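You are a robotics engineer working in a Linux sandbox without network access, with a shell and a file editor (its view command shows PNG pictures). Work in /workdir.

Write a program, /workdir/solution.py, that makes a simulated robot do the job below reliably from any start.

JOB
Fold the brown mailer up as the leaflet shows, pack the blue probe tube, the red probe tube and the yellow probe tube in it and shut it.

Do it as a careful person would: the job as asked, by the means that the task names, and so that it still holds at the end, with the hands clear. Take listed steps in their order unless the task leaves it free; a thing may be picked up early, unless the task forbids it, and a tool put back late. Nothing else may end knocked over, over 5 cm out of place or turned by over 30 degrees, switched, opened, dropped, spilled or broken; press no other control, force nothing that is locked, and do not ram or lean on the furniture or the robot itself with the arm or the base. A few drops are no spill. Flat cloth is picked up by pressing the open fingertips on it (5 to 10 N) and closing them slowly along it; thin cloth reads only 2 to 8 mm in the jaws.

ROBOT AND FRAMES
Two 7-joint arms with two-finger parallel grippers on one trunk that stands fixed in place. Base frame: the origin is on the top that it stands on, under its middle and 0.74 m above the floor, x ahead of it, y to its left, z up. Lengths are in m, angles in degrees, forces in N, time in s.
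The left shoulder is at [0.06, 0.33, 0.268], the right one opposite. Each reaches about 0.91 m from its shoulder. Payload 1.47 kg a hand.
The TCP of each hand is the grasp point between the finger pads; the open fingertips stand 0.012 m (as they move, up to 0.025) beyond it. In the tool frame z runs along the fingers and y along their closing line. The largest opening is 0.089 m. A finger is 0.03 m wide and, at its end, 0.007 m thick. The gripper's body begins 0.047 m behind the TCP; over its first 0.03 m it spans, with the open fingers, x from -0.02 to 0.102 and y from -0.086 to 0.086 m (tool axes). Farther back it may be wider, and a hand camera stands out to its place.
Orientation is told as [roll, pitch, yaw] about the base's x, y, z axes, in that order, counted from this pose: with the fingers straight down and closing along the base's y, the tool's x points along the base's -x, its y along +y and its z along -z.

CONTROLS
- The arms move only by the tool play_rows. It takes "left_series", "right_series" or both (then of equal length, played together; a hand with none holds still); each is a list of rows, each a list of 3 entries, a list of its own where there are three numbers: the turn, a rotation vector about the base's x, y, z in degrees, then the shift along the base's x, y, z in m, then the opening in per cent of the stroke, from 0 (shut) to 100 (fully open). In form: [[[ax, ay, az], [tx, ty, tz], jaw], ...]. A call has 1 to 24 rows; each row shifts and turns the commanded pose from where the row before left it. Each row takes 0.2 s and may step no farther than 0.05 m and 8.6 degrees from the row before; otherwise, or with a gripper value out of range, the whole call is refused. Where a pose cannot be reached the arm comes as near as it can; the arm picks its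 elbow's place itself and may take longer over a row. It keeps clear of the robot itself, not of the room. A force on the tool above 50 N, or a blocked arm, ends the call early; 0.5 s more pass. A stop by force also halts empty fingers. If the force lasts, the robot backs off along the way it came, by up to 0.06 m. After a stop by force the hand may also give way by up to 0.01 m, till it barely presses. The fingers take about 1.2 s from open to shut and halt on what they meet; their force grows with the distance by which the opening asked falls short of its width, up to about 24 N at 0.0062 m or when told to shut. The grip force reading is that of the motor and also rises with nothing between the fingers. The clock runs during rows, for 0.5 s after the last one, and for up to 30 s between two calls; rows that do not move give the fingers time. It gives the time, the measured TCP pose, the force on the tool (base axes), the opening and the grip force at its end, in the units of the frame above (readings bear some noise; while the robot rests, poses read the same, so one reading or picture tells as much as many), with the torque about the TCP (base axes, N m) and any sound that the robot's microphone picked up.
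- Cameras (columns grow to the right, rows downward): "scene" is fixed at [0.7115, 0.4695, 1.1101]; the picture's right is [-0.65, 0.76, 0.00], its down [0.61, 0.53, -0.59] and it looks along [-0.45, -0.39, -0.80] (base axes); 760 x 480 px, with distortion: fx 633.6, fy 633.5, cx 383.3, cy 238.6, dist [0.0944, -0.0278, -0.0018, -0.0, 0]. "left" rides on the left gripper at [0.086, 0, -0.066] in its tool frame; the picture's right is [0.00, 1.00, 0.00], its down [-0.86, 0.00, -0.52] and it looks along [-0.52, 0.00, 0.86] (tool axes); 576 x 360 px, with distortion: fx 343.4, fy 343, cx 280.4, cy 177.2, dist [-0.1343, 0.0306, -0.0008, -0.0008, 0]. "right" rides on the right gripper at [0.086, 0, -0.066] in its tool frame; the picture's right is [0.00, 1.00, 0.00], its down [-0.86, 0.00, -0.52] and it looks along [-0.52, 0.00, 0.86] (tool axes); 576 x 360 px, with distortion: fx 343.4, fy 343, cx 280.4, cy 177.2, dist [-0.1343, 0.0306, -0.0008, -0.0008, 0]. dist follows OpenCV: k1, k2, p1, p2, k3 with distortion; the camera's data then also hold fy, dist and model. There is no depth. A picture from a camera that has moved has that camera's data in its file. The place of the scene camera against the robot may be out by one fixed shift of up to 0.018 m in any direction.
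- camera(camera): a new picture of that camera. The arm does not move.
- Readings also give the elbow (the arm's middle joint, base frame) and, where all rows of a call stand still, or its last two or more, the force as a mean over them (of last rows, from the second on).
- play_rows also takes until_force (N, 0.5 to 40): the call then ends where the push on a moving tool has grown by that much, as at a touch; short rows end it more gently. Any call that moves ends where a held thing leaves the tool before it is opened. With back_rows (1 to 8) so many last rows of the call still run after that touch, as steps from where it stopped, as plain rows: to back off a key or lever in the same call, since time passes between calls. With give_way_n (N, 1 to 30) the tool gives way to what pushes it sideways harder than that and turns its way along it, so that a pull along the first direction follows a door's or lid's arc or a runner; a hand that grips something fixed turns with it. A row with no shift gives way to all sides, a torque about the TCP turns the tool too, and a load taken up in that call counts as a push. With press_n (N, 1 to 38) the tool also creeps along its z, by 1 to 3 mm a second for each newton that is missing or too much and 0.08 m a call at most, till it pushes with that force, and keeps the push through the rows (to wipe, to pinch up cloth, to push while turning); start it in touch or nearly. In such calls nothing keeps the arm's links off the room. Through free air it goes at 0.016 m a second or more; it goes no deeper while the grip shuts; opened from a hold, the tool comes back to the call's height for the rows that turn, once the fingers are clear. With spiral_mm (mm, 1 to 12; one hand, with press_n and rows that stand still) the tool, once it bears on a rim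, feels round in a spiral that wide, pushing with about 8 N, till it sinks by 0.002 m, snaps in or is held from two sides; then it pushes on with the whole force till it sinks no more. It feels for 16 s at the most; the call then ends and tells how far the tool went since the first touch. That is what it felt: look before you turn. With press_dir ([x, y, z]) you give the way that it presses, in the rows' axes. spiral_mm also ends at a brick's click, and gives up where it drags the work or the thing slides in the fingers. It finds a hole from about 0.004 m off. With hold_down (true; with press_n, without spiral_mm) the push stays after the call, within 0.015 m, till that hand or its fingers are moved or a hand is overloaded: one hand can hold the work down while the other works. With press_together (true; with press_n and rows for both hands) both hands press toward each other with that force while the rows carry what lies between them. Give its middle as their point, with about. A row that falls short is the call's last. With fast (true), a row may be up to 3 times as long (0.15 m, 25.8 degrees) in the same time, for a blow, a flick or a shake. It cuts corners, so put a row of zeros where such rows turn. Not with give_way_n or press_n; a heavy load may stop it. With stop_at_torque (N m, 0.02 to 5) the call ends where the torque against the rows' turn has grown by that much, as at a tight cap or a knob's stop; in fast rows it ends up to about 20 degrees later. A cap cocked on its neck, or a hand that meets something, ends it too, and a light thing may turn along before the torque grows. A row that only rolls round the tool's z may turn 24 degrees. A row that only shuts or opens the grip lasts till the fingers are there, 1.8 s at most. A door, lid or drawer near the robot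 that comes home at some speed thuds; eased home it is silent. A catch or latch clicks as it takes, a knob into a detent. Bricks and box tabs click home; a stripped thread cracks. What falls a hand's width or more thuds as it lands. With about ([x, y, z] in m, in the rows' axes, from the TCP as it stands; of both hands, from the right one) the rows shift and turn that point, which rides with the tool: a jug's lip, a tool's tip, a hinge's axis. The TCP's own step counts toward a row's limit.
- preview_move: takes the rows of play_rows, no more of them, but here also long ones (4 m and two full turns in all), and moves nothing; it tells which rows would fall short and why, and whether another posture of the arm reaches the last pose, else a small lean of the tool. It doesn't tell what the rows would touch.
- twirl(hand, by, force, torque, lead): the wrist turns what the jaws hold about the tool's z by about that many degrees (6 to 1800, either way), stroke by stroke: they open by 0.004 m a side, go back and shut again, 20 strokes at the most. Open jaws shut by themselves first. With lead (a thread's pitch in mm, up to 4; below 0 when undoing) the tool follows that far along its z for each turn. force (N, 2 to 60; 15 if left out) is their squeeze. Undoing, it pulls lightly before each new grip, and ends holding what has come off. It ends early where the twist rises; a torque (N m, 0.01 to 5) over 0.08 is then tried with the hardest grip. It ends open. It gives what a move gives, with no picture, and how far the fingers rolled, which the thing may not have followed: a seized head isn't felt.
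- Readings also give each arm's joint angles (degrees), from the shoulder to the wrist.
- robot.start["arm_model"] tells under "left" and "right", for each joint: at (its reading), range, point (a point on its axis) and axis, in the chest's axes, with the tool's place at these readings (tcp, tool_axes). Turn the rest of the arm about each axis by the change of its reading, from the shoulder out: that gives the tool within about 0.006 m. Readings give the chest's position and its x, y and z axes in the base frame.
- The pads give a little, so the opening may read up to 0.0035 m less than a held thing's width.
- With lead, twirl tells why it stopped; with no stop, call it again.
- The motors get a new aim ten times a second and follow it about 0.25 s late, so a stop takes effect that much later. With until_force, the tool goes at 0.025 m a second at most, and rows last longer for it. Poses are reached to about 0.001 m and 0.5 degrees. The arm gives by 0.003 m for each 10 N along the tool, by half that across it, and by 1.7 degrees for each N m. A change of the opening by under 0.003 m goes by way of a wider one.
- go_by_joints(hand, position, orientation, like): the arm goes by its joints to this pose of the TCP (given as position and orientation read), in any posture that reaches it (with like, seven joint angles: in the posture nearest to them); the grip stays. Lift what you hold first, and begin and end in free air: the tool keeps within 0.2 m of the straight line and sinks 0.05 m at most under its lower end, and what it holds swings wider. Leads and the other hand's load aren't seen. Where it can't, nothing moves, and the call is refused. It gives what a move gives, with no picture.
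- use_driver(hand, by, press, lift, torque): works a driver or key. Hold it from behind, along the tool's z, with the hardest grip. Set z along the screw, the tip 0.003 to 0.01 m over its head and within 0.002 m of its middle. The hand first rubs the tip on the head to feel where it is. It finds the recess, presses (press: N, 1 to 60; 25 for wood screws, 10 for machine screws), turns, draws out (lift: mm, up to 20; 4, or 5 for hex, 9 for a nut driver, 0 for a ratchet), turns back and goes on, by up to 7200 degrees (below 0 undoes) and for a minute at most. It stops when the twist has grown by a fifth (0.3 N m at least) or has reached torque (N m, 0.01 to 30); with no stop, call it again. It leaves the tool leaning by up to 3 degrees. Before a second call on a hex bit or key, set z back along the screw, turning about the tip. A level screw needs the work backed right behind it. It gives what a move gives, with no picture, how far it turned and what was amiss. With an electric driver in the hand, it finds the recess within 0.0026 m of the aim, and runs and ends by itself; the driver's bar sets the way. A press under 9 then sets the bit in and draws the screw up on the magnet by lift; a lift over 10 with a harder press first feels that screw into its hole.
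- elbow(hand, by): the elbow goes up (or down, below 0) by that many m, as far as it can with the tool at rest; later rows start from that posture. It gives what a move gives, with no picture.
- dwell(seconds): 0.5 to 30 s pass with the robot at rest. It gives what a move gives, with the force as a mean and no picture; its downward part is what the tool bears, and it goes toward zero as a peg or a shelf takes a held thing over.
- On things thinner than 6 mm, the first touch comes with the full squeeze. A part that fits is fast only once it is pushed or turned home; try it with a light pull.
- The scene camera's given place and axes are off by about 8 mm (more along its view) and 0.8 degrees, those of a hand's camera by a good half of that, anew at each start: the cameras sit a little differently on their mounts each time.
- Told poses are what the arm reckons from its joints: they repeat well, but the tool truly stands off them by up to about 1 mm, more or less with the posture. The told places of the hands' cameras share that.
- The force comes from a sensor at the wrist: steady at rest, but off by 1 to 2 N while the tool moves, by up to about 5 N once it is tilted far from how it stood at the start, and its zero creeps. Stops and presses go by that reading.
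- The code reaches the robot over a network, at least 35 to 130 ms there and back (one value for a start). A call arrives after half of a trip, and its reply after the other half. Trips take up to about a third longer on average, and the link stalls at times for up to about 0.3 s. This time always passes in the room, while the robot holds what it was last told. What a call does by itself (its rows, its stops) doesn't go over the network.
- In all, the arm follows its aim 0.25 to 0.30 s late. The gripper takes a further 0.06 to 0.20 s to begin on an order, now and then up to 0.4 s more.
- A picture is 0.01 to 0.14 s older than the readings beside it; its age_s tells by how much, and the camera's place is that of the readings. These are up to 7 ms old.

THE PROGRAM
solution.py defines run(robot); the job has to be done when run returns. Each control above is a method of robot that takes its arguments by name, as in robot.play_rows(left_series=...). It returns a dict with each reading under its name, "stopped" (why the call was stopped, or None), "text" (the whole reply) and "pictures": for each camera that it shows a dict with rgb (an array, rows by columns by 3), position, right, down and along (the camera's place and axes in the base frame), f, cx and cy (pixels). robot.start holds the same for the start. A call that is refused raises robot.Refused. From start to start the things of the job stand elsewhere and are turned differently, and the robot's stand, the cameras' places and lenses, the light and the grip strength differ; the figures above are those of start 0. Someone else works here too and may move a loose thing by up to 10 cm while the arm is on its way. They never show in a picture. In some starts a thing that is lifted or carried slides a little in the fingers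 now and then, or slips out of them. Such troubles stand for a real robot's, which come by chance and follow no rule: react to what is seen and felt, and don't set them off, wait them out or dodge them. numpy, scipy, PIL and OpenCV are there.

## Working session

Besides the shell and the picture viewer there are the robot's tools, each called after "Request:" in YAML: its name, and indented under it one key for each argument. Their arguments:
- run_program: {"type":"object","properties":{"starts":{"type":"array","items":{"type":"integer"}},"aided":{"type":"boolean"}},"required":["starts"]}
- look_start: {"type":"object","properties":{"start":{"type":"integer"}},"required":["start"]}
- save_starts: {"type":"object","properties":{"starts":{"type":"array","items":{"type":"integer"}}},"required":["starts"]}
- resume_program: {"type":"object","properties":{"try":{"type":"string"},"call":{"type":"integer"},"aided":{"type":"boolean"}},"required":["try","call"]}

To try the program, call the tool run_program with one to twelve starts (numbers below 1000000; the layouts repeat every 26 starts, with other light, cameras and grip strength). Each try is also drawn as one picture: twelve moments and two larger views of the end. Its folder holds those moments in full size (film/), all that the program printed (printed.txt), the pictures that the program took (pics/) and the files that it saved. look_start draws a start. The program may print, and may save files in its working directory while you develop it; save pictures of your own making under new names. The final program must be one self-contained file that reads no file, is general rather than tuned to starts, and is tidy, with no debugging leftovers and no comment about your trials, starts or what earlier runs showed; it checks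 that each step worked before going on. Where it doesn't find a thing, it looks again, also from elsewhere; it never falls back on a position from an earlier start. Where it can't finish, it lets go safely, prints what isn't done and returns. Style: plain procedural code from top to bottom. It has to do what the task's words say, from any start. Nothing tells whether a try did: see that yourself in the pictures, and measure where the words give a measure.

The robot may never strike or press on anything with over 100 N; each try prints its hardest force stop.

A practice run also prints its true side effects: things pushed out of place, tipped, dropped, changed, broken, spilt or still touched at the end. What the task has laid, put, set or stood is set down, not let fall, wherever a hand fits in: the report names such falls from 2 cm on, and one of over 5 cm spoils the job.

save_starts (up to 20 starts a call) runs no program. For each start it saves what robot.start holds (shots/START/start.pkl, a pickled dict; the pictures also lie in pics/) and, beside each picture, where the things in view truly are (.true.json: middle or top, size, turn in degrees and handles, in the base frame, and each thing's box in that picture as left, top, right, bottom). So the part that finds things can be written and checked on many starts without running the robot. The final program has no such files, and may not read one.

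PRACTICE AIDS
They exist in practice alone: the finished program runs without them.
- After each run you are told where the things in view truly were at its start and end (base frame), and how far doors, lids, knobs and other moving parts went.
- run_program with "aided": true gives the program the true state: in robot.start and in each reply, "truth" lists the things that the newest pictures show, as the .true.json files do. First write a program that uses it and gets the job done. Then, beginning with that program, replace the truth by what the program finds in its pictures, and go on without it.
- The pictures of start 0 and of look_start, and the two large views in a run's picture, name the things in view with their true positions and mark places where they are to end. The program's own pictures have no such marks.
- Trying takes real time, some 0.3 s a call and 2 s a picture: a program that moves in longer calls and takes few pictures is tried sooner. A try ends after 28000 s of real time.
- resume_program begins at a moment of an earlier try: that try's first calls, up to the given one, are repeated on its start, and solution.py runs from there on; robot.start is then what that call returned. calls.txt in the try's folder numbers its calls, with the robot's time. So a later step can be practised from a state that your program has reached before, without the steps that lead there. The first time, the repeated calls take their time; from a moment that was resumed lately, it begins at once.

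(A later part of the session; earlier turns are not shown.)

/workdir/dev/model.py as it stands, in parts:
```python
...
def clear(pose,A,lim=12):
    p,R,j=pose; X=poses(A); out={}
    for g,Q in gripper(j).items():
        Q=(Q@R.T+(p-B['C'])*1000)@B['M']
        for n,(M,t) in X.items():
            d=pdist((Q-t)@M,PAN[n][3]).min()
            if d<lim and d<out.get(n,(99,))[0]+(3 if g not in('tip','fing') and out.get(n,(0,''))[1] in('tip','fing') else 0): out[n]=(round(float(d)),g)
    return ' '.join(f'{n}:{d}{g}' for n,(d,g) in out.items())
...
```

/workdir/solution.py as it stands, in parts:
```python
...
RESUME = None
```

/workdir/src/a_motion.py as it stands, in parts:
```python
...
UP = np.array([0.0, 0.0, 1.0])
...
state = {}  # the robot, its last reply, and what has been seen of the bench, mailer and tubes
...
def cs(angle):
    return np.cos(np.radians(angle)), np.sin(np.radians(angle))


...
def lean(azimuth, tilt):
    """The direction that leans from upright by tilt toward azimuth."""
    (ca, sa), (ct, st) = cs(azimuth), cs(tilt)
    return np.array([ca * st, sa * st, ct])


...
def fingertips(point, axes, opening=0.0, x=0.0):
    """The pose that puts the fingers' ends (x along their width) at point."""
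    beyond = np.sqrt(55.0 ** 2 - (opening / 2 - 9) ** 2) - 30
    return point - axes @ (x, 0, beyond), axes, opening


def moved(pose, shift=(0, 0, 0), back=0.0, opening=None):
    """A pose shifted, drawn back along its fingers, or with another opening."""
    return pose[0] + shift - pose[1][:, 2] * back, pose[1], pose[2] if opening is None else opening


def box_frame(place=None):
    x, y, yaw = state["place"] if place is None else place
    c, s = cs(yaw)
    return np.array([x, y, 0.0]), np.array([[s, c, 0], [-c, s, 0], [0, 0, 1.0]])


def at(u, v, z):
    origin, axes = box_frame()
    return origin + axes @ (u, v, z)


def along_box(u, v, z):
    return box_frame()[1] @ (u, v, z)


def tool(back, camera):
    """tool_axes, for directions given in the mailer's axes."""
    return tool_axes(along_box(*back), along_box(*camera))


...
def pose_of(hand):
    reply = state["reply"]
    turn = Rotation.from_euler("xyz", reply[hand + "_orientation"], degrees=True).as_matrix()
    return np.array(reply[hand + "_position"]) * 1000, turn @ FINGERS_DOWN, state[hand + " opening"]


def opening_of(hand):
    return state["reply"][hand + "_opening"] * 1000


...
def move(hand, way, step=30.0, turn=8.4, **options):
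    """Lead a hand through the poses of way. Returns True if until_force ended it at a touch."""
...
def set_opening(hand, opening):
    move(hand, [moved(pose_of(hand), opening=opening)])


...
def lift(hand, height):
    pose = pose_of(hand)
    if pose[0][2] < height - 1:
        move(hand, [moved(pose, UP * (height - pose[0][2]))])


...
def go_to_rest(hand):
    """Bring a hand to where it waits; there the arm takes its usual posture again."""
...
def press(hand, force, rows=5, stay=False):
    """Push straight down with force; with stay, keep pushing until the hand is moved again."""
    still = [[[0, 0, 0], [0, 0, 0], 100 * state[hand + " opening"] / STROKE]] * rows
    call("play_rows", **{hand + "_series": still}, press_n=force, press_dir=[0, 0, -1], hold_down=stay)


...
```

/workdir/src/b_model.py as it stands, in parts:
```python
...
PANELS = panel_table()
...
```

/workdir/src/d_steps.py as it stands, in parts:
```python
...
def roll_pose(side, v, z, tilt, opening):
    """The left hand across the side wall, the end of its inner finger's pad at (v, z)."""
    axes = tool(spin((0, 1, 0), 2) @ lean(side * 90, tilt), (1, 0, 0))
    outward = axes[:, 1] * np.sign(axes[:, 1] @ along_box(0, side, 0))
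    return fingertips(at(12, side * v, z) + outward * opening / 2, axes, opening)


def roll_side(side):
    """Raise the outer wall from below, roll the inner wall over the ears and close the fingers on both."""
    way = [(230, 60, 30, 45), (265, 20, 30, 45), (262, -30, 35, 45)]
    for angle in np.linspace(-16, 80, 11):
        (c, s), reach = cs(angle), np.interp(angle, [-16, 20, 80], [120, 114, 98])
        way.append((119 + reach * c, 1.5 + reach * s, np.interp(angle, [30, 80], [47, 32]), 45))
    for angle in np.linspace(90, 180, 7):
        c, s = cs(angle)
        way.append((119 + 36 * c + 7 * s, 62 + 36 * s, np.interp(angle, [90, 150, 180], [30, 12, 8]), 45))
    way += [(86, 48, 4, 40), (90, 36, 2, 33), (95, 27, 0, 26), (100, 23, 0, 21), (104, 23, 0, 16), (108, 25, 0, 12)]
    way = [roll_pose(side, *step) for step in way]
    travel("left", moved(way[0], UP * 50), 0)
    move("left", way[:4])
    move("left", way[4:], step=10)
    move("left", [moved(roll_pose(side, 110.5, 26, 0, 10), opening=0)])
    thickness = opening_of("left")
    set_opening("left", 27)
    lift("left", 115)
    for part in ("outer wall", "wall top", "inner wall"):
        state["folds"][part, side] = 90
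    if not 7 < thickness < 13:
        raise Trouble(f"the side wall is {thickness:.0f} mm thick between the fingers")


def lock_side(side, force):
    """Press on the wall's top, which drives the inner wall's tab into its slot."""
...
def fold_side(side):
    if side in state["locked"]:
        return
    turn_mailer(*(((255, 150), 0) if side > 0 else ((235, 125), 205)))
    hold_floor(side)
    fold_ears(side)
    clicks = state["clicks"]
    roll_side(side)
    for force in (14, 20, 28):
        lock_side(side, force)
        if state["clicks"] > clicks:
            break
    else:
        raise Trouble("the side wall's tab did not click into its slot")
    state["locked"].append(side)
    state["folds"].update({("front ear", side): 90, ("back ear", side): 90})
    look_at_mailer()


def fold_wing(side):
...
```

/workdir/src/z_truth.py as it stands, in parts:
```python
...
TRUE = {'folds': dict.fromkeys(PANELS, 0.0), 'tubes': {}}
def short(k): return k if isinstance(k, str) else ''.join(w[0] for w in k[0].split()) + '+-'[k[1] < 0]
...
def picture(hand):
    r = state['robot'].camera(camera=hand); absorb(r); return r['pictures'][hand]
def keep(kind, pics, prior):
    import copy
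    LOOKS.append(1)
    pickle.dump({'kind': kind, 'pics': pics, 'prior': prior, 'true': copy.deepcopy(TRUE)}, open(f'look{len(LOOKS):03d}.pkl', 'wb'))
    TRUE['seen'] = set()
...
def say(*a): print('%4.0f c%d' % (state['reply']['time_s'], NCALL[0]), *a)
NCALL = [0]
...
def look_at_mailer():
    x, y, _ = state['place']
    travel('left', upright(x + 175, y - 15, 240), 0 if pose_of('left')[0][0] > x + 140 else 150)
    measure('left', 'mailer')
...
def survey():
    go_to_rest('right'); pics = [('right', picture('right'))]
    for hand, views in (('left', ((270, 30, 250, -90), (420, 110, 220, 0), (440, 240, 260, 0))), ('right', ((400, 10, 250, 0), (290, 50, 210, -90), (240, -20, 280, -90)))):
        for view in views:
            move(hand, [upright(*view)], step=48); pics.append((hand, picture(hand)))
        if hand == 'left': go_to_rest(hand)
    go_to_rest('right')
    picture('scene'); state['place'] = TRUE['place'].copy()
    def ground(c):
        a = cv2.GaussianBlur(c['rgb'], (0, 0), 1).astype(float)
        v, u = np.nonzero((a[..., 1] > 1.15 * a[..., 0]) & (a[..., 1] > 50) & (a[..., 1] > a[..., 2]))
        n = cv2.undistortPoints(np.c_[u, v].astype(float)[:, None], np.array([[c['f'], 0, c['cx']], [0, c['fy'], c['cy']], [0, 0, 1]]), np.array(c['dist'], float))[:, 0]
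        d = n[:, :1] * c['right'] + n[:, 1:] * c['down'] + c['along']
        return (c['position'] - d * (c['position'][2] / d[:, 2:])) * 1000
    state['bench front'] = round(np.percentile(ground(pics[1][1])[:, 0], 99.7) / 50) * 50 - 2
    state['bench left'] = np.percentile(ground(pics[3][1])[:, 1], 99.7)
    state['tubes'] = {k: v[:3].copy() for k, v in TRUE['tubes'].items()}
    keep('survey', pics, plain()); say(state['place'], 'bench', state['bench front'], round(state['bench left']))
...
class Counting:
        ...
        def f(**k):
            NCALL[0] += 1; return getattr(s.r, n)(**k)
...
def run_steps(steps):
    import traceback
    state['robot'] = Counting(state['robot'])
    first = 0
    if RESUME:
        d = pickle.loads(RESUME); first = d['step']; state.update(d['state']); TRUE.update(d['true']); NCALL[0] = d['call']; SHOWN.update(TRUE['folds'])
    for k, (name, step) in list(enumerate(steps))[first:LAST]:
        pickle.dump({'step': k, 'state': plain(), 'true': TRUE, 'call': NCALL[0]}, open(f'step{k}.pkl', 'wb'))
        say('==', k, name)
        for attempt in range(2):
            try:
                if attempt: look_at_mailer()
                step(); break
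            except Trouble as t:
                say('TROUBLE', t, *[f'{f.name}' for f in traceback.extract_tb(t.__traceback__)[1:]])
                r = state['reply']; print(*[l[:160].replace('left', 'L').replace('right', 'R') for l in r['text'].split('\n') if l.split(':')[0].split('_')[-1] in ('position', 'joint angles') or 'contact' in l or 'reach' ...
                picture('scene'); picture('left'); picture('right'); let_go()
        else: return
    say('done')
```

View /workdir/v/a.jpg

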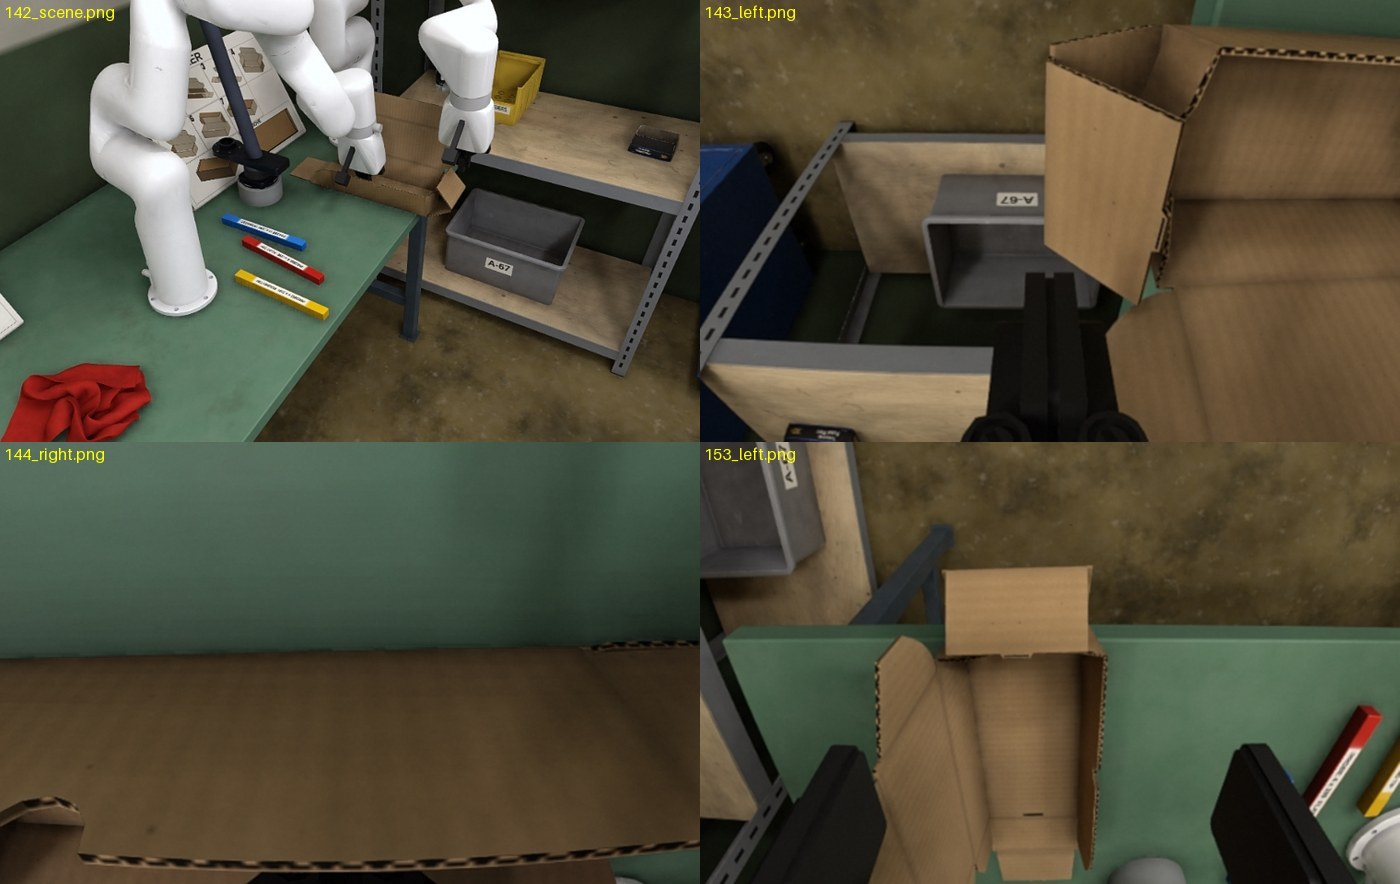

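```bash
cd /workdir; diff <(sed -n '/^def roll_pose/,/^def fold_wing/p' runs/042_start5/solution.py) <(sed -n '/^def roll_pose/,/^def fold_wing/p' runs/043_start5/solution.py); diff <(sed -n '/^def fingertips/,/^def touch_down/p' runs/042_start5/solution.py) <(sed -n '/^def fingertips/,/^def touch_down/p' runs/043_start5/solution.py); ls runs/043_start5/film; cat runs/026_start5/solution.py | tail -22; tail -12 runs/025_start5/printed.txt | cut -c1-200
```

```text
19c19
<     travel("left", moved(way[0], UP * 80), 230)
---
>     travel("left", moved(way[0], UP * 50), 0)
58,60d57
<     if side > 0:
<         lift("right", 115)
<         look_at_mailer()
68c68
< def move(hand, way, step=30.0, turn=8.0, **options):
---
> def move(hand, way, step=30.0, turn=8.4, **options):
119c119
<         move(hand, way, step=40)
---
>         move(hand, way, step=48)
122c122
<     move(hand, way + [goal], step=40)
---
>     move(hand, way + [goal], step=48)
129c129
< def go_to_rest(hand, height=None):
---
> def go_to_rest(hand):
135,136c135
<     if height is not None:
<         travel(hand, goal, height)
---
>     lift(hand, 220)
146c145
< def touch_down(hand, pose, slack=4.0):
---
> def touch_down(hand, pose, slack=5.0):
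00_0s.png
01_25s.png
02_38s.png
03_62s.png
04_83s.png
05_107s.png
06_134s.png
07_163s.png
08_190s.png
09_228s.png
10_260s.png
11_293s.png
    for b in np.linspace(-16,80,11):
        c,s=cs(b); r=np.interp(b,[-16,20,80],[120,114,98]); W.append((119+r*c,1.5+r*s,np.interp(b,[30,80],[47,32]),45))
    for d in np.linspace(90,180,7):
        c,s=cs(d); W.append((119+36*c+7*s,62+36*s,np.interp(d,[90,150,180],[30,12,8]),45))
    W+=[(86,48,4,40),(90,36,2,33),(95,26,0,26),(100,20,0,21),(104,16,0,16)]
    return W
def wallpose(sv,su,a,v=100,z=38):
    R=T(lean(sv*(90-su*32),55),lean(sv*(-su*32),90)); c,s=cs(a)
    Rl=B['M'].T@R; n=np.array([su*s,0,-c])
    pts=np.array([[x,y,0] for x in(-16,16) for y in(-7,7)])@Rl.T; k=pts[np.argmin(pts@n)]
    return tip(P(*(np.array([su*(49+z*c),sv*v,1.5+z*s])+1.5*n-k)),R,0)
def run(robot):
    init(robot); S['q']=0; S['leftj']=30
    setbox(*tbox(snap('scene')))
    R=T(lean(0,10),[1,0,0])
    move(left=[tip(P(0,114,90),R),tip(P(0,114,74),R)]); snap('left')
    move(left=[tip(P(0,114,58),R)],step=0.004,until_force=2); snap('left')
    for f in (8,15,25):
        r=move(left=[S['left']]*6,press_n=f,press_dir=[0,0,-1]); snap('left')
    print([k for k in r.keys()])
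    up('left',0.15); snap('left')
    move(left=[(P(20,60,170),T(lean(0,10),[0,-1,0]))]); snap('left')
     M [0.266, 0.154, 0.001] yaw 1.0 tilt 0, bw=83, fw=82, rbe=92, rfe=92, riw=53, row=90, rwt=88 F [-1.1, 0.3, 2.0] [-1.6, -2.3, 20.1]
     M [0.266, 0.154, 0.001] yaw 1.0 tilt 0, bw=83, fw=82, rbe=90, rfe=90, riw=76, row=89, rwt=88 F [-0.7, -0.5, 3.5] [-1.6, -2.5, 20.1]
     M [0.267, 0.154, 0.001] yaw 1.0 tilt 0, bw=83, fw=82, rbe=89, rfe=89, riw=82, row=89, rwt=84 F [-5.1, 1.1, 13.4] [-1.5, -2.2, 19.6]
[176.2]  l:[0.38, 0.1406, 0.0435] F[-7.2, 1.0, 13.6] o0.0156 
     M [0.267, 0.154, 0.001] yaw 1.0 tilt 0, bw=82, fw=82, rbe=89, rfe=89, riw=98, row=89, rwt=74 F [-7.2, 1.0, 13.6] [-1.0, -2.1, 19.7]
[178.2]  l:[0.3829, 0.1407, 0.0426] F[-0.3, -1.6, 6.7] o0.0092 
     M [0.267, 0.155, 0.001] yaw 1.0 tilt 0, bw=82, fw=82, rbe=90, rfe=90, riw=109, row=90, rwt=71 F [-0.3, -1.6, 6.7] [-1.0, -2.1, 19.8]
[179.9] jaw l:[0.3829, 0.1407, 0.0426] F[-0.2, -0.2, -0.1] o0.0264 
     M [0.267, 0.155, 0.002] yaw 1.0 tilt 0, bw=82, fw=82, rbe=89, rfe=89, riw=107, row=90, rwt=72 F [-0.2, -0.2, -0.1] [-0.9, -1.9, 19.8]
[181.3]  l:[0.381, 0.1419, 0.149] F[-0.4, -0.6, -0.2] o0.0264 
     M [0.267, 0.155, 0.002] yaw 1.0 tilt 0, bw=82, fw=82, rfe=89, riw=107, row=90, rwt=72 F [-0.4, -0.6, -0.2] [-0.9, -1.9, 19.4]
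     M [0.267, 0.155, 0.002] yaw 1.0 tilt 0, bw=82, fw=82, rfe=89, riw=107, row=90, rwt=72 F [-0.4, -0.6, -0.2] [-0.9, -1.9, 19.4]
```

```bash
cd /workdir; python3 -c "
from dev.util import *
import glob
fs=[f for d in ('043_start5','043_start21','043_start15','042_start5') for f in sorted(glob.glob('runs/%s/film/*.png'%d))]
print([f[5:] for f in fs])
from PIL import Image
a=Image.open('runs/043_start5/film/09_228s.png'); print(a.size); a.crop((330,100,630,300)).resize((1200,800),Image.LANCZOS).save('v/a.jpg')"; sed -n 140,158p runs/042_start5/calls.txt
```

```text
['043_start5/film/00_0s.png', '043_start5/film/01_25s.png', '043_start5/film/02_38s.png', '043_start5/film/03_62s.png', '043_start5/film/04_83s.png', '043_start5/film/05_107s.png', '043_start5/film/06_134s.png', '043_start5/film/07_163s.png', '043_start5/film/08_190s.png', '043_start5/film/09_228s.png', '043_start5/film/10_260s.png', '043_start5/film/11_293s.png', '043_start21/film/00_0s.png', '043_start21/film/01_23s.png', '043_start21/film/02_42s.png', '043_start21/film/03_72s.png', '043_start21/film/04_97s.png', '043_start21/film/05_128s.png', '043_start21/film/06_158s.png', '043_start21/film/07_186s.png', '043_start21/film/08_227s.png', '043_start21/film/09_283s.png', '043_start21/film/10_328s.png', '043_start21/film/11_361s.png', '043_start15/film/00_0s.png', '043_start15/film/01_24s.png', '043_start15/film/02_51s.png', '043_start15/film/03_74s.png', '043_start15/film/04_99s.png', '043_start15/film/05_122s.png', '043_start15/film/06_172s.png', '043_start15/film/07_201s.png', '043_start15/film/08_240s.png', '043_start15/film/09_269s.png', '043_start15/film/10_334s.png', '043_start15/film/11_367s.png', '042_start5/film/00_0s.png', '042_start5/film/01_23s.png', '042_start5/film/02_45s.png', '042_start5/film/03_70s.png',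 '042_start5/film/04_90s.png', '042_start5/film/05_111s.png', '042_start5/film/06_142s.png', '042_start5/film/07_171s.png', '042_start5/film/08_209s.png', '042_start5/film/09_249s.png', '042_start5/film/10_290s.png', '042_start5/film/11_323s.png']
(640, 400)
140 259.4 s play_rows
141 260.5 s elbow
142 261.7 s play_rows
143 264.1 s play_rows
144 269.5 s play_rows
145 273.5 s play_rows
146 274.8 s play_rows
147 276.5 s play_rows
148 277.7 s play_rows
149 279.5 s play_rows
150 280.8 s play_rows
151 283.0 s play_rows
152 284.5 s play_rows
153 285.7 s play_rows
154 287.7 s play_rows
155 287.8 s camera
156 289.8 s play_rows
157 289.9 s camera
158 289.9 s camera
```

View /workdir/v/a.jpg

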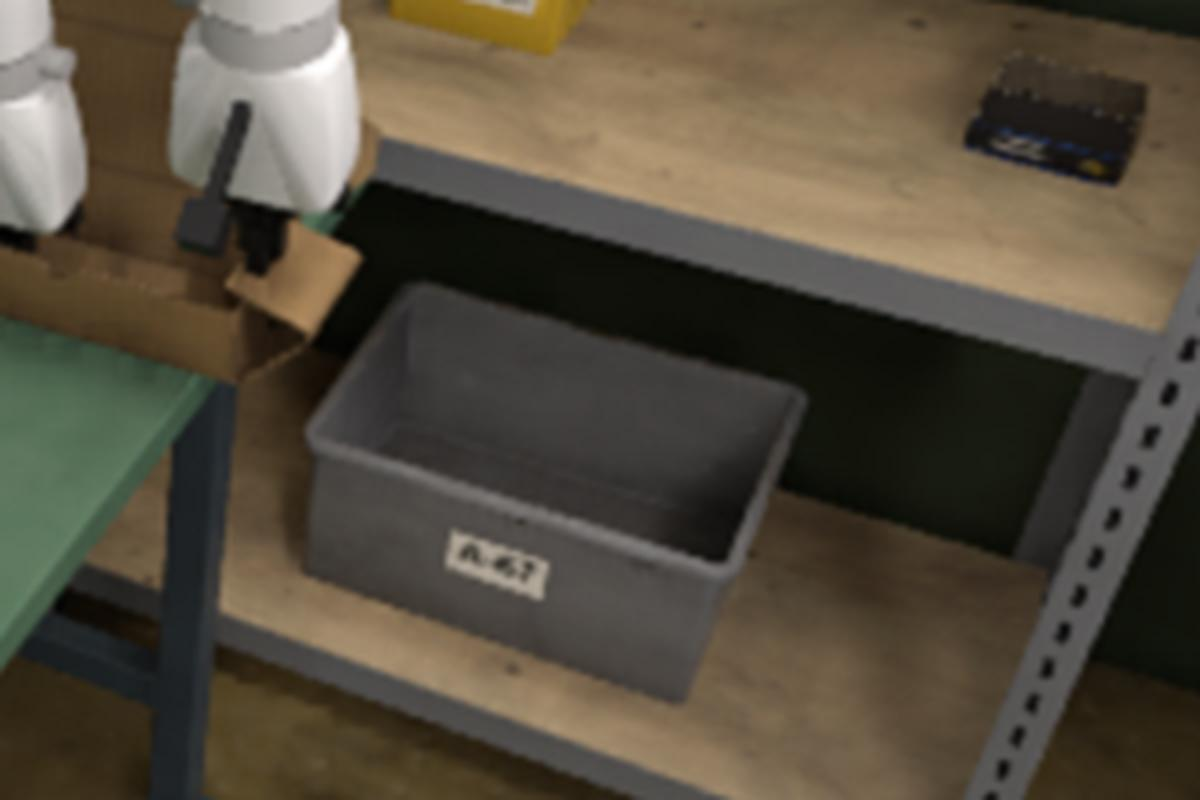

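```bash
cd /workdir; cat > dev/xlib.py <<'E'

LAST = 99; RESUME = None
def xinit(robot, locked=(), tubes=True, **op):
    state.clear()
    state.update({"robot": Counting(robot), "reply": robot.start, "clicks": 0, "locked": list(locked), "tubes": {},
                  "folds": dict.fromkeys(PANELS, 0.0), 'bench front': 348, 'bench left': 421})
    for h in ('left', 'right'): state[h + ' opening'] = op.get(h, robot.start[h + '_opening'] * 1000)
    picture('scene'); picture('left'); picture('right')
    state['place'] = TRUE['place'].copy(); state['folds'].update(TRUE['folds'])
    if tubes: state['tubes'] = {k: v[:3].copy() for k, v in TRUE['tubes'].items()}
XS = {}
def xs(tag='', cam='left', hand='left'):
    picture(cam); r = state['reply']
    d = []
    for k, v in TRUE['folds'].items():
        if abs(v - XS.get(k, 0)) > 0.9: XS[k] = v; d.append(f'{short(k)}={v:.0f}')
    o, M = box_frame()
    say(tag, *d, 'F', *np.round(np.array(r[hand + '_contact_force']) @ M).astype(int), 'o %.1f' % opening_of(hand), 'tcp', *np.round((pose_of(hand)[0] - o) @ M, 1), '|', *np.round(TRUE['place'] - state['place']).astype(int))
E
cat > x.sh <<'E'
#!/bin/bash
cd /workdir; cat src/a_motion.py src/b_model.py src/d_steps.py src/z_truth.py dev/xlib.py dev/$1.py > solution.py; python3 -m py_compile solution.py
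E
chmod +x x.sh
cat > dev/x1.py <<'E'
def run(robot):
    xinit(robot, left=45, right=0); side = 1
    state['place'] = np.array([253., 151, 2])
    way = []
    for angle in np.linspace(-16, 80, 11):
        (c, s), reach = cs(angle), np.interp(angle, [-16, 20, 80], [120, 114, 98])
        way.append((119 + reach * c, 1.5 + reach * s, np.interp(angle, [30, 80], [47, 32]), 45))
    for angle in np.linspace(90, 180, 7):
        c, s = cs(angle)
        way.append((119 + 36 * c + 7 * s, 62 + 36 * s, np.interp(angle, [90, 150, 180], [30, 12, 8]), 45))
    move('left', [roll_pose(side, *w) for w in way[1:]], step=10); xs()
    for w in [(86, 48, 4, 40), (90, 36, 2, 33), (95, 27, 0, 26), (100, 23, 0, 21), (104, 23, 0, 16), (108, 25, 0, 12)]:
        move('left', [roll_pose(side, *w)], step=10); xs(w)
    move("left", [moved(roll_pose(side, 110.5, 26, 0, 10), opening=0)]); xs('shut')
    for k in range(5):
        move('left', [moved(pose_of('left'), UP * -3)], step=2); xs('down')
    set_opening('left', 27); xs('open')
    lift('left', 115); xs('up')
E
./x.sh x1
```

```text
(no output)
```

Request:
resume_program:
  try: "043_start5"
  call: 96
  aided: true

```text
start 5: the program ran to its end; ended at 235 s after 34 calls; force stops 0; side effects: mailer is still touched; picture: runs/044_start5/film.png
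truly, at the start (base frame, m): brown mailer middle [0.27, 0.134, 0.002], turned 90.0 degrees; blue probe tube middle [0.093, -0.12, 0.009], turned -179.0 degrees; red probe tube middle [0.178, -0.173, 0.009], turned 173.0 degrees; yellow probe tube middle [0.231, -0.255, 0.009], turned 178.0 degrees; brown mailer front wall middle [0.348, 0.133, 0.002], turned to -0.0 degrees (shut 90.0, open 0.0); brown mailer left front ear middle [0.347, -0.004, 0.002], turned to -0.0 degrees (shut 90.0, open 0.0); brown mailer right front ear middle [0.347, 0.271, 0.002], turned to -0.0 degrees (shut 90.0, open 0.0); brown mailer left outer wall middle [0.27, -0.015, 0.002], turned to -0.0 degrees (shut 90.0, open 0.0); brown mailer left wall top middle [0.27, -0.048, 0.002], turned to 0.0 degrees (shut 90.0, open 0.0); brown mailer left inner wall middle [0.27, -0.08, 0.002], turned to 0.0 degrees (shut 90.0, open 0.0); brown mailer right outer wall middle [0.27, 0.283, 0.002], turned to -0.0 degrees (shut 90.0, open 0.0); brown mailer back wall middle [0.191, 0.134, 0.002], turned to -0.0 degrees (shut 90.0, open 0.0); brown mailer left back ear middle [0.193, -0.004, 0.002], turned to 0.0 degrees (shut 90.0, open 0.0); brown mailer right wall top middle [0.27, 0.315, 0.002], turned to 0.0 degrees (shut 90.0, open 0.0); brown mailer right inner wall middle [0.27, 0.347, 0.002], turned to 0.0 degrees (shut 90.0, open 0.0); brown mailer lid middle [0.115, 0.134, 0.002], turned to -0.0 degrees (shut 90.0, open 0.0)
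truly, at the end (base frame, m): brown mailer middle [0.255, 0.151, 0.002], turned 2.0 degrees; blue probe tube middle [0.093, -0.12, 0.009], turned -179.0 degrees; brown mailer inside top [0.255, 0.155, 0.003], turned 2.0 degrees; red probe tube middle [0.178, -0.173, 0.009], turned 173.0 degrees; yellow probe tube middle [0.231, -0.255, 0.009], turned 178.0 degrees; brown mailer right wall top middle [0.371, 0.155, 0.061], turned to 79.2 degrees (shut 90.0, open 0.0); brown mailer front wall middle [0.257, 0.098, 0.03], turned to 81.2 degrees (shut 90.0, open 0.0); brown mailer right inner wall middle [0.368, 0.155, 0.033], turned to 100.0 degrees (shut 90.0, open 0.0); brown mailer right outer wall middle [0.375, 0.155, 0.031], turned to 89.5 degrees (shut 90.0, open 0.0); brown mailer right front ear middle [0.372, 0.123, 0.032], turned to 89.3 degrees (shut 90.0, open 0.0); brown mailer right lid wing middle [0.383, 0.217, 0.107], turned to 3.3 degrees (shut 90.0, open 0.0); brown mailer back wall middle [0.254, 0.204, 0.031], turned to 81.9 degrees (shut 90.0, open 0.0); brown mailer right back ear middle [0.37, 0.187, 0.032], turned to 89.3 degrees (shut 90.0, open 0.0); brown mailer left front ear middle [0.12, 0.093, 0.029], turned to -0.6 degrees (shut 90.0, open 0.0); brown mailer left outer wall middle [0.106, 0.146, 0.002], turned to 0.2 degrees (shut 90.0, open 0.0); brown mailer left back ear middle [0.116, 0.2, 0.029], turned to -0.5 degrees (shut 90.0, open 0.0)
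truly, parts that move: brown mailer front wall turns from 90 (shut) to 0 (open) degrees: -0 at the start, -0 to 139.8 on the way, 81.2 at the end; brown mailer left front ear turns from 90 (shut) to 0 (open) degrees: -0 at the start, -10.3 to -0 on the way, -0.6 at the end; brown mailer right front ear turns from 90 (shut) to 0 (open) degrees: -0 at the start, -10.3 to 161.4 on the way, 89.3 at the end; brown mailer left outer wall turns from 90 (shut) to 0 (open) degrees: -0 at the start, -0 to 0.3 on the way, 0.2 at the end; brown mailer left wall top turns from 90 (shut) to 0 (open) degrees: 0 at the start, 0 to 0 on the way, -0 at the end; brown mailer left inner wall turns from 90 (shut) to 0 (open) degrees: 0 at the start, 0 to 0 on the way, -0 at the end; brown mailer right outer wall turns from 90 (shut) to 0 (open) degrees: -0 at the start, -0.2 to 91.7 on the way, 89.5 at the end; brown mailer back wall turns from 90 (shut) to 0 (open) degrees: -0 at the start, -0 to 141.7 on the way, 81.9 at the end
 217 c6  front=81 back=82 lid=1 fe+=100 be+=101 ow+=92 wt+=76 iw+=11 w+=3 F 0 1 2 o 45.6 tcp 13.0 107.8 83.4 | 0 0 0
 219 c8 (86, 48, 4, 40) fe+=89 be+=89 ow+=87 wt+=84 iw+=36 F 0 -3 2 o 40.4 tcp 12.7 106.7 69.1 | 0 0 0
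 220 c10 (90, 36, 2, 33) wt+=86 iw+=55 F 1 -1 3 o 33.6 tcp 12.8 109.1 60.7 | 0 0 0
 221 c12 (95, 27, 0, 26) fe+=90 ow+=89 wt+=84 iw+=70 F 0 1 2 o 26.4 tcp 13.1 107.3 51.6 | 0 0 0
 222 c14 (100, 23, 0, 21) fe+=89 iw+=79 F 0 -2 1 o 21.6 tcp 12.9 110.2 47.5 | 0 0 0
 224 c16 (104, 23, 0, 16) wt+=81 iw+=86 F 1 -3 1 o 18.0 tcp 12.8 111.6 47.7 | 0 1 0
 225 c18 (108, 25, 0, 12) wt+=72 iw+=102 F 1 -3 -3 o 13.7 tcp 12.9 113.4 48.7 | 0 1 0
 227 c20 shut ow+=90 wt+=69 iw+=111 F 2 -3 -6 o 9.2 tcp 12.4 116.3 50.9 | 1 1 0
 228 c22 down F -2 -5 2 o 9.2 tcp 12.6 116.4 50.7 | 1 1 0
 229 c24 down F -2 -8 9 o 9.2 tcp 12.8 116.5 50.7 | 1 1 0
 230 c26 down F -4 -11 18 o 9.2 tcp 13.2 116.9 50.5 | 1 1 0
 231 c28 down wt+=71 iw+=109 F -5 -13 25 o 9.2 tcp 13.6 117.4 50.3 | 2 0 0
 232 c30 down wt+=80 iw+=100 F -6 -14 30 o 9.6 tcp 14.4 117.7 48.4 | 2 0 0
 234 c31 heard: click
 234 c32 open F 0 0 0 o 27.1 tcp 14.5 118.0 48.6 | 2 0 0
 235 c34 up F 0 0 0 o 27.1 tcp 12.8 116.3 103.4 | 2 0 0
```

```bash
cd /workdir; python3 - <<'E'
s=open('dev/x1.py').read()
i=s.index("    move('left', [roll_pose(side, *w) for w in way[1:]]")
s=s[:i]+'''    way += [(86, 48, 4, 40), (90, 36, 2, 33), (95, 28, 0, 26), (100, 27, 0, 21), (104, 27, 0, 16), (108, 28, 0, 12)]
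    move('left', [roll_pose(side, *w) for w in way[1:]], step=10); xs()
    clamp = moved(roll_pose(side, 110.5, 27, 0, 10), opening=6)
    move("left", [clamp]); xs('shut'); print(state['reply']['left_gripper_force'])
    move('left', [moved(clamp, UP * -14)], step=2); xs('down')
    set_opening('left', 27); xs('open')
    lift('left', 115); xs('up')
    lock_side(side, 14); xs('pressed')
'''
open('dev/x1.py','w').write(s)
E
./x.sh x1
```

```text
(no output)
```

Request:
resume_program:
  try: "043_start5"
  call: 96
  aided: true

```text
start 5: the program ran to its end; ended at 233 s after 19 calls; force stops 0; side effects: mailer is still touched; picture: runs/045_start5/film.png
truly, at the start (base frame, m): brown mailer middle [0.27, 0.134, 0.002], turned 90.0 degrees; blue probe tube middle [0.093, -0.12, 0.009], turned -179.0 degrees; red probe tube middle [0.178, -0.173, 0.009], turned 173.0 degrees; yellow probe tube middle [0.231, -0.255, 0.009], turned 178.0 degrees; brown mailer front wall middle [0.348, 0.133, 0.002], turned to -0.0 degrees (shut 90.0, open 0.0); brown mailer left front ear middle [0.347, -0.004, 0.002], turned to -0.0 degrees (shut 90.0, open 0.0); brown mailer right front ear middle [0.347, 0.271, 0.002], turned to -0.0 degrees (shut 90.0, open 0.0); brown mailer left outer wall middle [0.27, -0.015, 0.002], turned to -0.0 degrees (shut 90.0, open 0.0); brown mailer left wall top middle [0.27, -0.048, 0.002], turned to 0.0 degrees (shut 90.0, open 0.0); brown mailer left inner wall middle [0.27, -0.08, 0.002], turned to 0.0 degrees (shut 90.0, open 0.0); brown mailer right outer wall middle [0.27, 0.283, 0.002], turned to -0.0 degrees (shut 90.0, open 0.0); brown mailer back wall middle [0.191, 0.134, 0.002], turned to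 -0.0 degrees (shut 90.0, open 0.0); brown mailer left back ear middle [0.193, -0.004, 0.002], turned to 0.0 degrees (shut 90.0, open 0.0); brown mailer right wall top middle [0.27, 0.315, 0.002], turned to 0.0 degrees (shut 90.0, open 0.0); brown mailer right inner wall middle [0.27, 0.347, 0.002], turned to 0.0 degrees (shut 90.0, open 0.0); brown mailer lid middle [0.115, 0.134, 0.002], turned to -0.0 degrees (shut 90.0, open 0.0)
truly, at the end (base frame, m): brown mailer middle [0.254, 0.151, 0.002], turned 2.0 degrees; blue probe tube middle [0.093, -0.12, 0.009], turned -179.0 degrees; brown mailer inside top [0.254, 0.155, 0.003], turned 2.0 degrees; red probe tube middle [0.178, -0.173, 0.009], turned 173.0 degrees; yellow probe tube middle [0.231, -0.255, 0.009], turned 178.0 degrees; brown mailer front wall middle [0.256, 0.098, 0.03], turned to 81.0 degrees (shut 90.0, open 0.0); brown mailer back wall middle [0.252, 0.204, 0.031], turned to 81.8 degrees (shut 90.0, open 0.0); brown mailer left front ear middle [0.119, 0.093, 0.029], turned to -0.6 degrees (shut 90.0, open 0.0); brown mailer right lid wing middle [0.381, 0.218, 0.107], turned to 3.3 degrees (shut 90.0, open 0.0); brown mailer left outer wall middle [0.105, 0.146, 0.002], turned to 0.2 degrees (shut 90.0, open 0.0); brown mailer left back ear middle [0.115, 0.2, 0.029], turned to -0.5 degrees (shut 90.0, open 0.0); brown mailer right wall top middle [0.37, 0.155, 0.061], turned to 79.0 degrees (shut 90.0, open 0.0); brown mailer lid middle [0.252, 0.214, 0.107], turned to 1.1 degrees (shut 90.0, open 0.0); brown mailer left wall top middle [0.072, 0.145, 0.002], turned to -0.0 degrees (shut 90.0, open 0.0); brown mailer right outer wall middle [0.374, 0.155, 0.031], turned to 89.5 degrees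 (shut 90.0, open 0.0); brown mailer right front ear middle [0.371, 0.123, 0.032], turned to 89.5 degrees (shut 90.0, open 0.0)
truly, parts that move: brown mailer front wall turns from 90 (shut) to 0 (open) degrees: -0 at the start, -0 to 81 on the way, 81 at the end; brown mailer left front ear turns from 90 (shut) to 0 (open) degrees: -0 at the start, -0.6 to -0 on the way, -0.6 at the end; brown mailer right front ear turns from 90 (shut) to 0 (open) degrees: -0 at the start, -0 to 92 on the way, 89.5 at the end; brown mailer left outer wall turns from 90 (shut) to 0 (open) degrees: -0 at the start, -0 to 0.2 on the way, 0.2 at the end; brown mailer left wall top turns from 90 (shut) to 0 (open) degrees: 0 at the start, 0 to 0 on the way, -0 at the end; brown mailer left inner wall turns from 90 (shut) to 0 (open) degrees: 0 at the start, 0 to 0 on the way, -0 at the end; brown mailer right outer wall turns from 90 (shut) to 0 (open) degrees: -0 at the start, -0.1 to 89.9 on the way, 89.5 at the end; brown mailer back wall turns from 90 (shut) to 0 (open) degrees: -0 at the start, -0 to 82.2 on the way, 81.8 at the end
 219 c6  front=81 back=82 lid=1 fe+=89 be+=90 ow+=89 wt+=79 iw+=90 w+=3 F 2 -3 5 o 16.1 tcp 13.2 112.5 53.9 | 0 0 0
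 220 c8 shut wt+=72 iw+=108 F 1 -6 8 o 9.6 tcp 13.3 115.9 52.6 | 0 1 0
16.8
 223 c10 down wt+=76 iw+=104 F 2 -4 11 o 9.6 tcp 14.0 116.6 41.2 | 1 0 0
 225 c12 open F 0 0 0 o 26.8 tcp 14.0 116.5 41.2 | 1 0 0
 226 c14 up F 0 -1 0 o 26.8 tcp 12.0 115.5 110.5 | 1 0 0
 233 c19 pressed wt+=79 F 1 -1 0 o 0.0 tcp 11.6 182.8 152.3 | 1 0 0
```

```bash
cd /workdir; cat runs/045_start5/calls.txt | tail -22 | tr '\n' ';'; cat > dev/x2.py <<'E'
def run(robot):
    xinit(robot, left=27, right=0); side = 1
    state['place'] = np.array([253., 151, 2]); xs()
    pose = fingertips(at(8, side * 113, 64), tool(lean(0, 10), (1, 0, 0)))
    move("left", [moved(pose, UP * 28)] * 4 + [moved(pose, UP * 9)]); xs()
    print(move("left", [moved(pose, UP * -7)], step=4, until_force=2)); xs()
    for f in (14, 14, 20, 28):
        press("left", f, rows=8); xs(f)
    move("left", [moved(pose, UP * 28), moved(pose, along_box(0, side * 70, 70))]); xs()
E
./x.sh x2
```

```text
94 203.2 s camera;95 206.7 s play_rows;96 209.0 s play_rows;97 209.1 s camera;98 209.2 s camera;99 209.2 s camera;100 214.6 s play_rows;101 218.6 s play_rows;102 218.7 s camera;103 220.2 s play_rows;104 220.3 s camera;105 223.0 s play_rows;106 223.1 s camera;107 224.7 s play_rows;108 224.8 s camera;109 226.0 s play_rows;110 226.0 s camera;111 227.6 s play_rows;112 229.1 s play_rows;113 231.3 s play_rows;114 232.8 s play_rows;115 232.9 s camera;
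```

Request:
resume_program:
  try: "045_start5"
  call: 110
  aided: true

```text
start 5: the program ran to its end; ended at 240 s after 18 calls; force stops 0; side effects: mailer is still touched; picture: runs/046_start5/film.png
truly, at the start (base frame, m): brown mailer middle [0.27, 0.134, 0.002], turned 90.0 degrees; blue probe tube middle [0.093, -0.12, 0.009], turned -179.0 degrees; red probe tube middle [0.178, -0.173, 0.009], turned 173.0 degrees; yellow probe tube middle [0.231, -0.255, 0.009], turned 178.0 degrees; brown mailer front wall middle [0.348, 0.133, 0.002], turned to -0.0 degrees (shut 90.0, open 0.0); brown mailer left front ear middle [0.347, -0.004, 0.002], turned to -0.0 degrees (shut 90.0, open 0.0); brown mailer right front ear middle [0.347, 0.271, 0.002], turned to -0.0 degrees (shut 90.0, open 0.0); brown mailer left outer wall middle [0.27, -0.015, 0.002], turned to -0.0 degrees (shut 90.0, open 0.0); brown mailer left wall top middle [0.27, -0.048, 0.002], turned to 0.0 degrees (shut 90.0, open 0.0); brown mailer left inner wall middle [0.27, -0.08, 0.002], turned to 0.0 degrees (shut 90.0, open 0.0); brown mailer right outer wall middle [0.27, 0.283, 0.002], turned to -0.0 degrees (shut 90.0, open 0.0); brown mailer back wall middle [0.191, 0.134, 0.002], turned to -0.0 degrees (shut 90.0, open 0.0); brown mailer left back ear middle [0.193, -0.004, 0.002], turned to 0.0 degrees (shut 90.0, open 0.0); brown mailer right wall top middle [0.27, 0.315, 0.002], turned to 0.0 degrees (shut 90.0, open 0.0); brown mailer right inner wall middle [0.27, 0.347, 0.002], turned to 0.0 degrees (shut 90.0, open 0.0); brown mailer lid middle [0.115, 0.134, 0.002], turned to -0.0 degrees (shut 90.0, open 0.0)
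truly, at the end (base frame, m): brown mailer middle [0.255, 0.15, 0.001], turned 2.0 degrees; blue probe tube middle [0.093, -0.12, 0.009], turned -179.0 degrees; brown mailer inside top [0.255, 0.154, 0.003], turned 2.0 degrees; red probe tube middle [0.178, -0.173, 0.009], turned 173.0 degrees; yellow probe tube middle [0.231, -0.255, 0.009], turned 178.0 degrees; brown mailer front wall middle [0.257, 0.097, 0.03], turned to 81.6 degrees (shut 90.0, open 0.0); brown mailer back wall middle [0.254, 0.204, 0.031], turned to 81.8 degrees (shut 90.0, open 0.0); brown mailer left front ear middle [0.12, 0.093, 0.029], turned to -0.6 degrees (shut 90.0, open 0.0); brown mailer right lid wing middle [0.383, 0.216, 0.107], turned to 3.3 degrees (shut 90.0, open 0.0); brown mailer left outer wall middle [0.106, 0.146, 0.002], turned to 0.2 degrees (shut 90.0, open 0.0); brown mailer right wall top middle [0.372, 0.153, 0.061], turned to 83.2 degrees (shut 90.0, open 0.0); brown mailer left back ear middle [0.117, 0.2, 0.029], turned to -0.5 degrees (shut 90.0, open 0.0); brown mailer lid middle [0.254, 0.214, 0.107], turned to 1.1 degrees (shut 90.0, open 0.0); brown mailer right outer wall middle [0.375, 0.154, 0.031], turned to 89.5 degrees (shut 90.0, open 0.0); brown mailer right inner wall middle [0.368, 0.153, 0.033], turned to 96.1 degrees (shut 90.0, open 0.0); brown mailer right front ear middle [0.372, 0.121, 0.032], turned to 89.5 degrees (shut 90.0, open 0.0)
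truly, parts that move: brown mailer front wall turns from 90 (shut) to 0 (open) degrees: -0 at the start, -0 to 81.6 on the way, 81.6 at the end; brown mailer left front ear turns from 90 (shut) to 0 (open) degrees: -0 at the start, -0.6 to -0 on the way, -0.6 at the end; brown mailer right front ear turns from 90 (shut) to 0 (open) degrees: -0 at the start, -0 to 92 on the way, 89.5 at the end; brown mailer left outer wall turns from 90 (shut) to 0 (open) degrees: -0 at the start, -0 to 0.2 on the way, 0.2 at the end; brown mailer left wall top turns from 90 (shut) to 0 (open) degrees: 0 at the start, 0 to 0 on the way, -0 at the end; brown mailer left inner wall turns from 90 (shut) to 0 (open) degrees: 0 at the start, 0 to 0 on the way, 0 at the end; brown mailer right outer wall turns from 90 (shut) to 0 (open) degrees: -0 at the start, -0.1 to 89.9 on the way, 89.5 at the end; brown mailer back wall turns from 90 (shut) to 0 (open) degrees: -0 at the start, -0 to 82.2 on the way, 81.8 at the end
 226 c4  front=81 back=82 fe+=89 be+=89 ow+=90 wt+=75 iw+=104 w+=3 F 0 -1 0 o 26.8 tcp 12.1 115.9 110.4 | 1 0 0
 228 c6  F 1 -1 0 o 0.0 tcp 12.3 113.4 97.2 | 1 0 0
True
 229 c8  F 0 -1 1 o 0.0 tcp 12.2 113.9 89.0 | 1 0 0
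 232 c10 14 wt+=80 iw+=100 F -2 -6 16 o 0.0 tcp 12.8 114.4 88.1 | 1 0 0
 234 c11 heard: click
 234 c12 14 wt+=81 iw+=99 F -2 -5 13 o 0.0 tcp 13.3 114.6 88.0 | 1 0 0
 236 c14 20 F -3 -8 20 o 0.0 tcp 13.9 114.7 87.7 | 2 0 0
 238 c16 28 wt+=83 iw+=96 F -4 -10 27 o 0.0 tcp 14.5 115.0 87.6 | 2 -1 0
 240 c18  lid=1 F 0 0 0 o 0.0 tcp 10.4 181.5 147.6 | 2 -1 0
```

```bash
cd /workdir; python3 - <<'E'
s=open('src/d_steps.py').read()
s=s.replace('''    way += [(86, 48, 4, 40), (90, 36, 2, 33), (95, 27, 0, 26), (100, 23, 0, 21), (104, 23, 0, 16), (108, 25, 0, 12)]
''','''    way += [(86, 48, 4, 40), (90, 36, 2, 33), (95, 28, 0, 26), (100, 27, 0, 21), (104, 27, 0, 16), (108, 28, 0, 12)]
''')
s=s.replace('''    move("left", [moved(roll_pose(side, 110.5, 26, 0, 10), opening=0)])
    thickness = opening_of("left")
''','''    # Sliding down with a light squeeze draws the inner wall's tab into the mouth of its slot.
    squeeze = moved(roll_pose(side, 110.5, 27, 0, 10), opening=5.5)
    move("left", [squeeze] * 3 + [moved(squeeze, UP * -15)], step=2)
    thickness = opening_of("left")
''')
s=s.replace("for force in (14, 20, 28):","for force in (24, 31, 38):")
open('src/d_steps.py','w').write(s)
s=open('src/z_truth.py').read()
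s=s.replace("""    keep(kind, pics, prior)
    p = TRUE""","""    seen = set(TRUE['seen'])
    keep(kind, pics, prior)
    p = TRUE""")
s=s.replace("state['folds'].update(TRUE['folds'])","state['folds'].update({k: TRUE['folds'][k] for k in seen})")
s=s.replace("go_to_rest('right'); pics = [('right', picture('right'))]","go_to_rest('right'); go_to_rest('left'); pics = [('right', picture('right'))]")
s=s.replace("    first = 0\n","    first = state.get('first', 0)\n")
open('src/z_truth.py','w').write(s)
E
cat >> dev/xlib.py <<'E'
def xsteps(first):
    state['first'] = first; state['robot'] = state['robot'].r
    run_steps([("finding the mailer and the tubes", survey),
             ("folding the front wall", fold_front_wall),
             ("folding the back wall", fold_back_wall),
             ("folding the first side", lambda: fold_side(1)),
             ("folding the second side", lambda: fold_side(-1)),
             ("folding the first wing", lambda: fold_wing(-1)),
             ("folding the second wing", lambda: fold_wing(1)),
             ("packing the tubes", pack_tubes),
             ("shutting the lid", shut_lid)])
E
cat > dev/x3.py <<'E'
def run(robot):
    xinit(robot, left=0, right=0, locked=[1]); NCALL[0] += 128
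    state['folds'].update({('front ear', 1): 90, ('back ear', 1): 90, ('outer wall', 1): 90, ('wall top', 1): 84, ('inner wall', 1): 96})
    look_at_mailer()
    xsteps(4)
E
./x.sh x3; tail -2 runs/046_start5/calls.txt
```

```text
127 240.1 s play_rows
128 240.2 s camera
```

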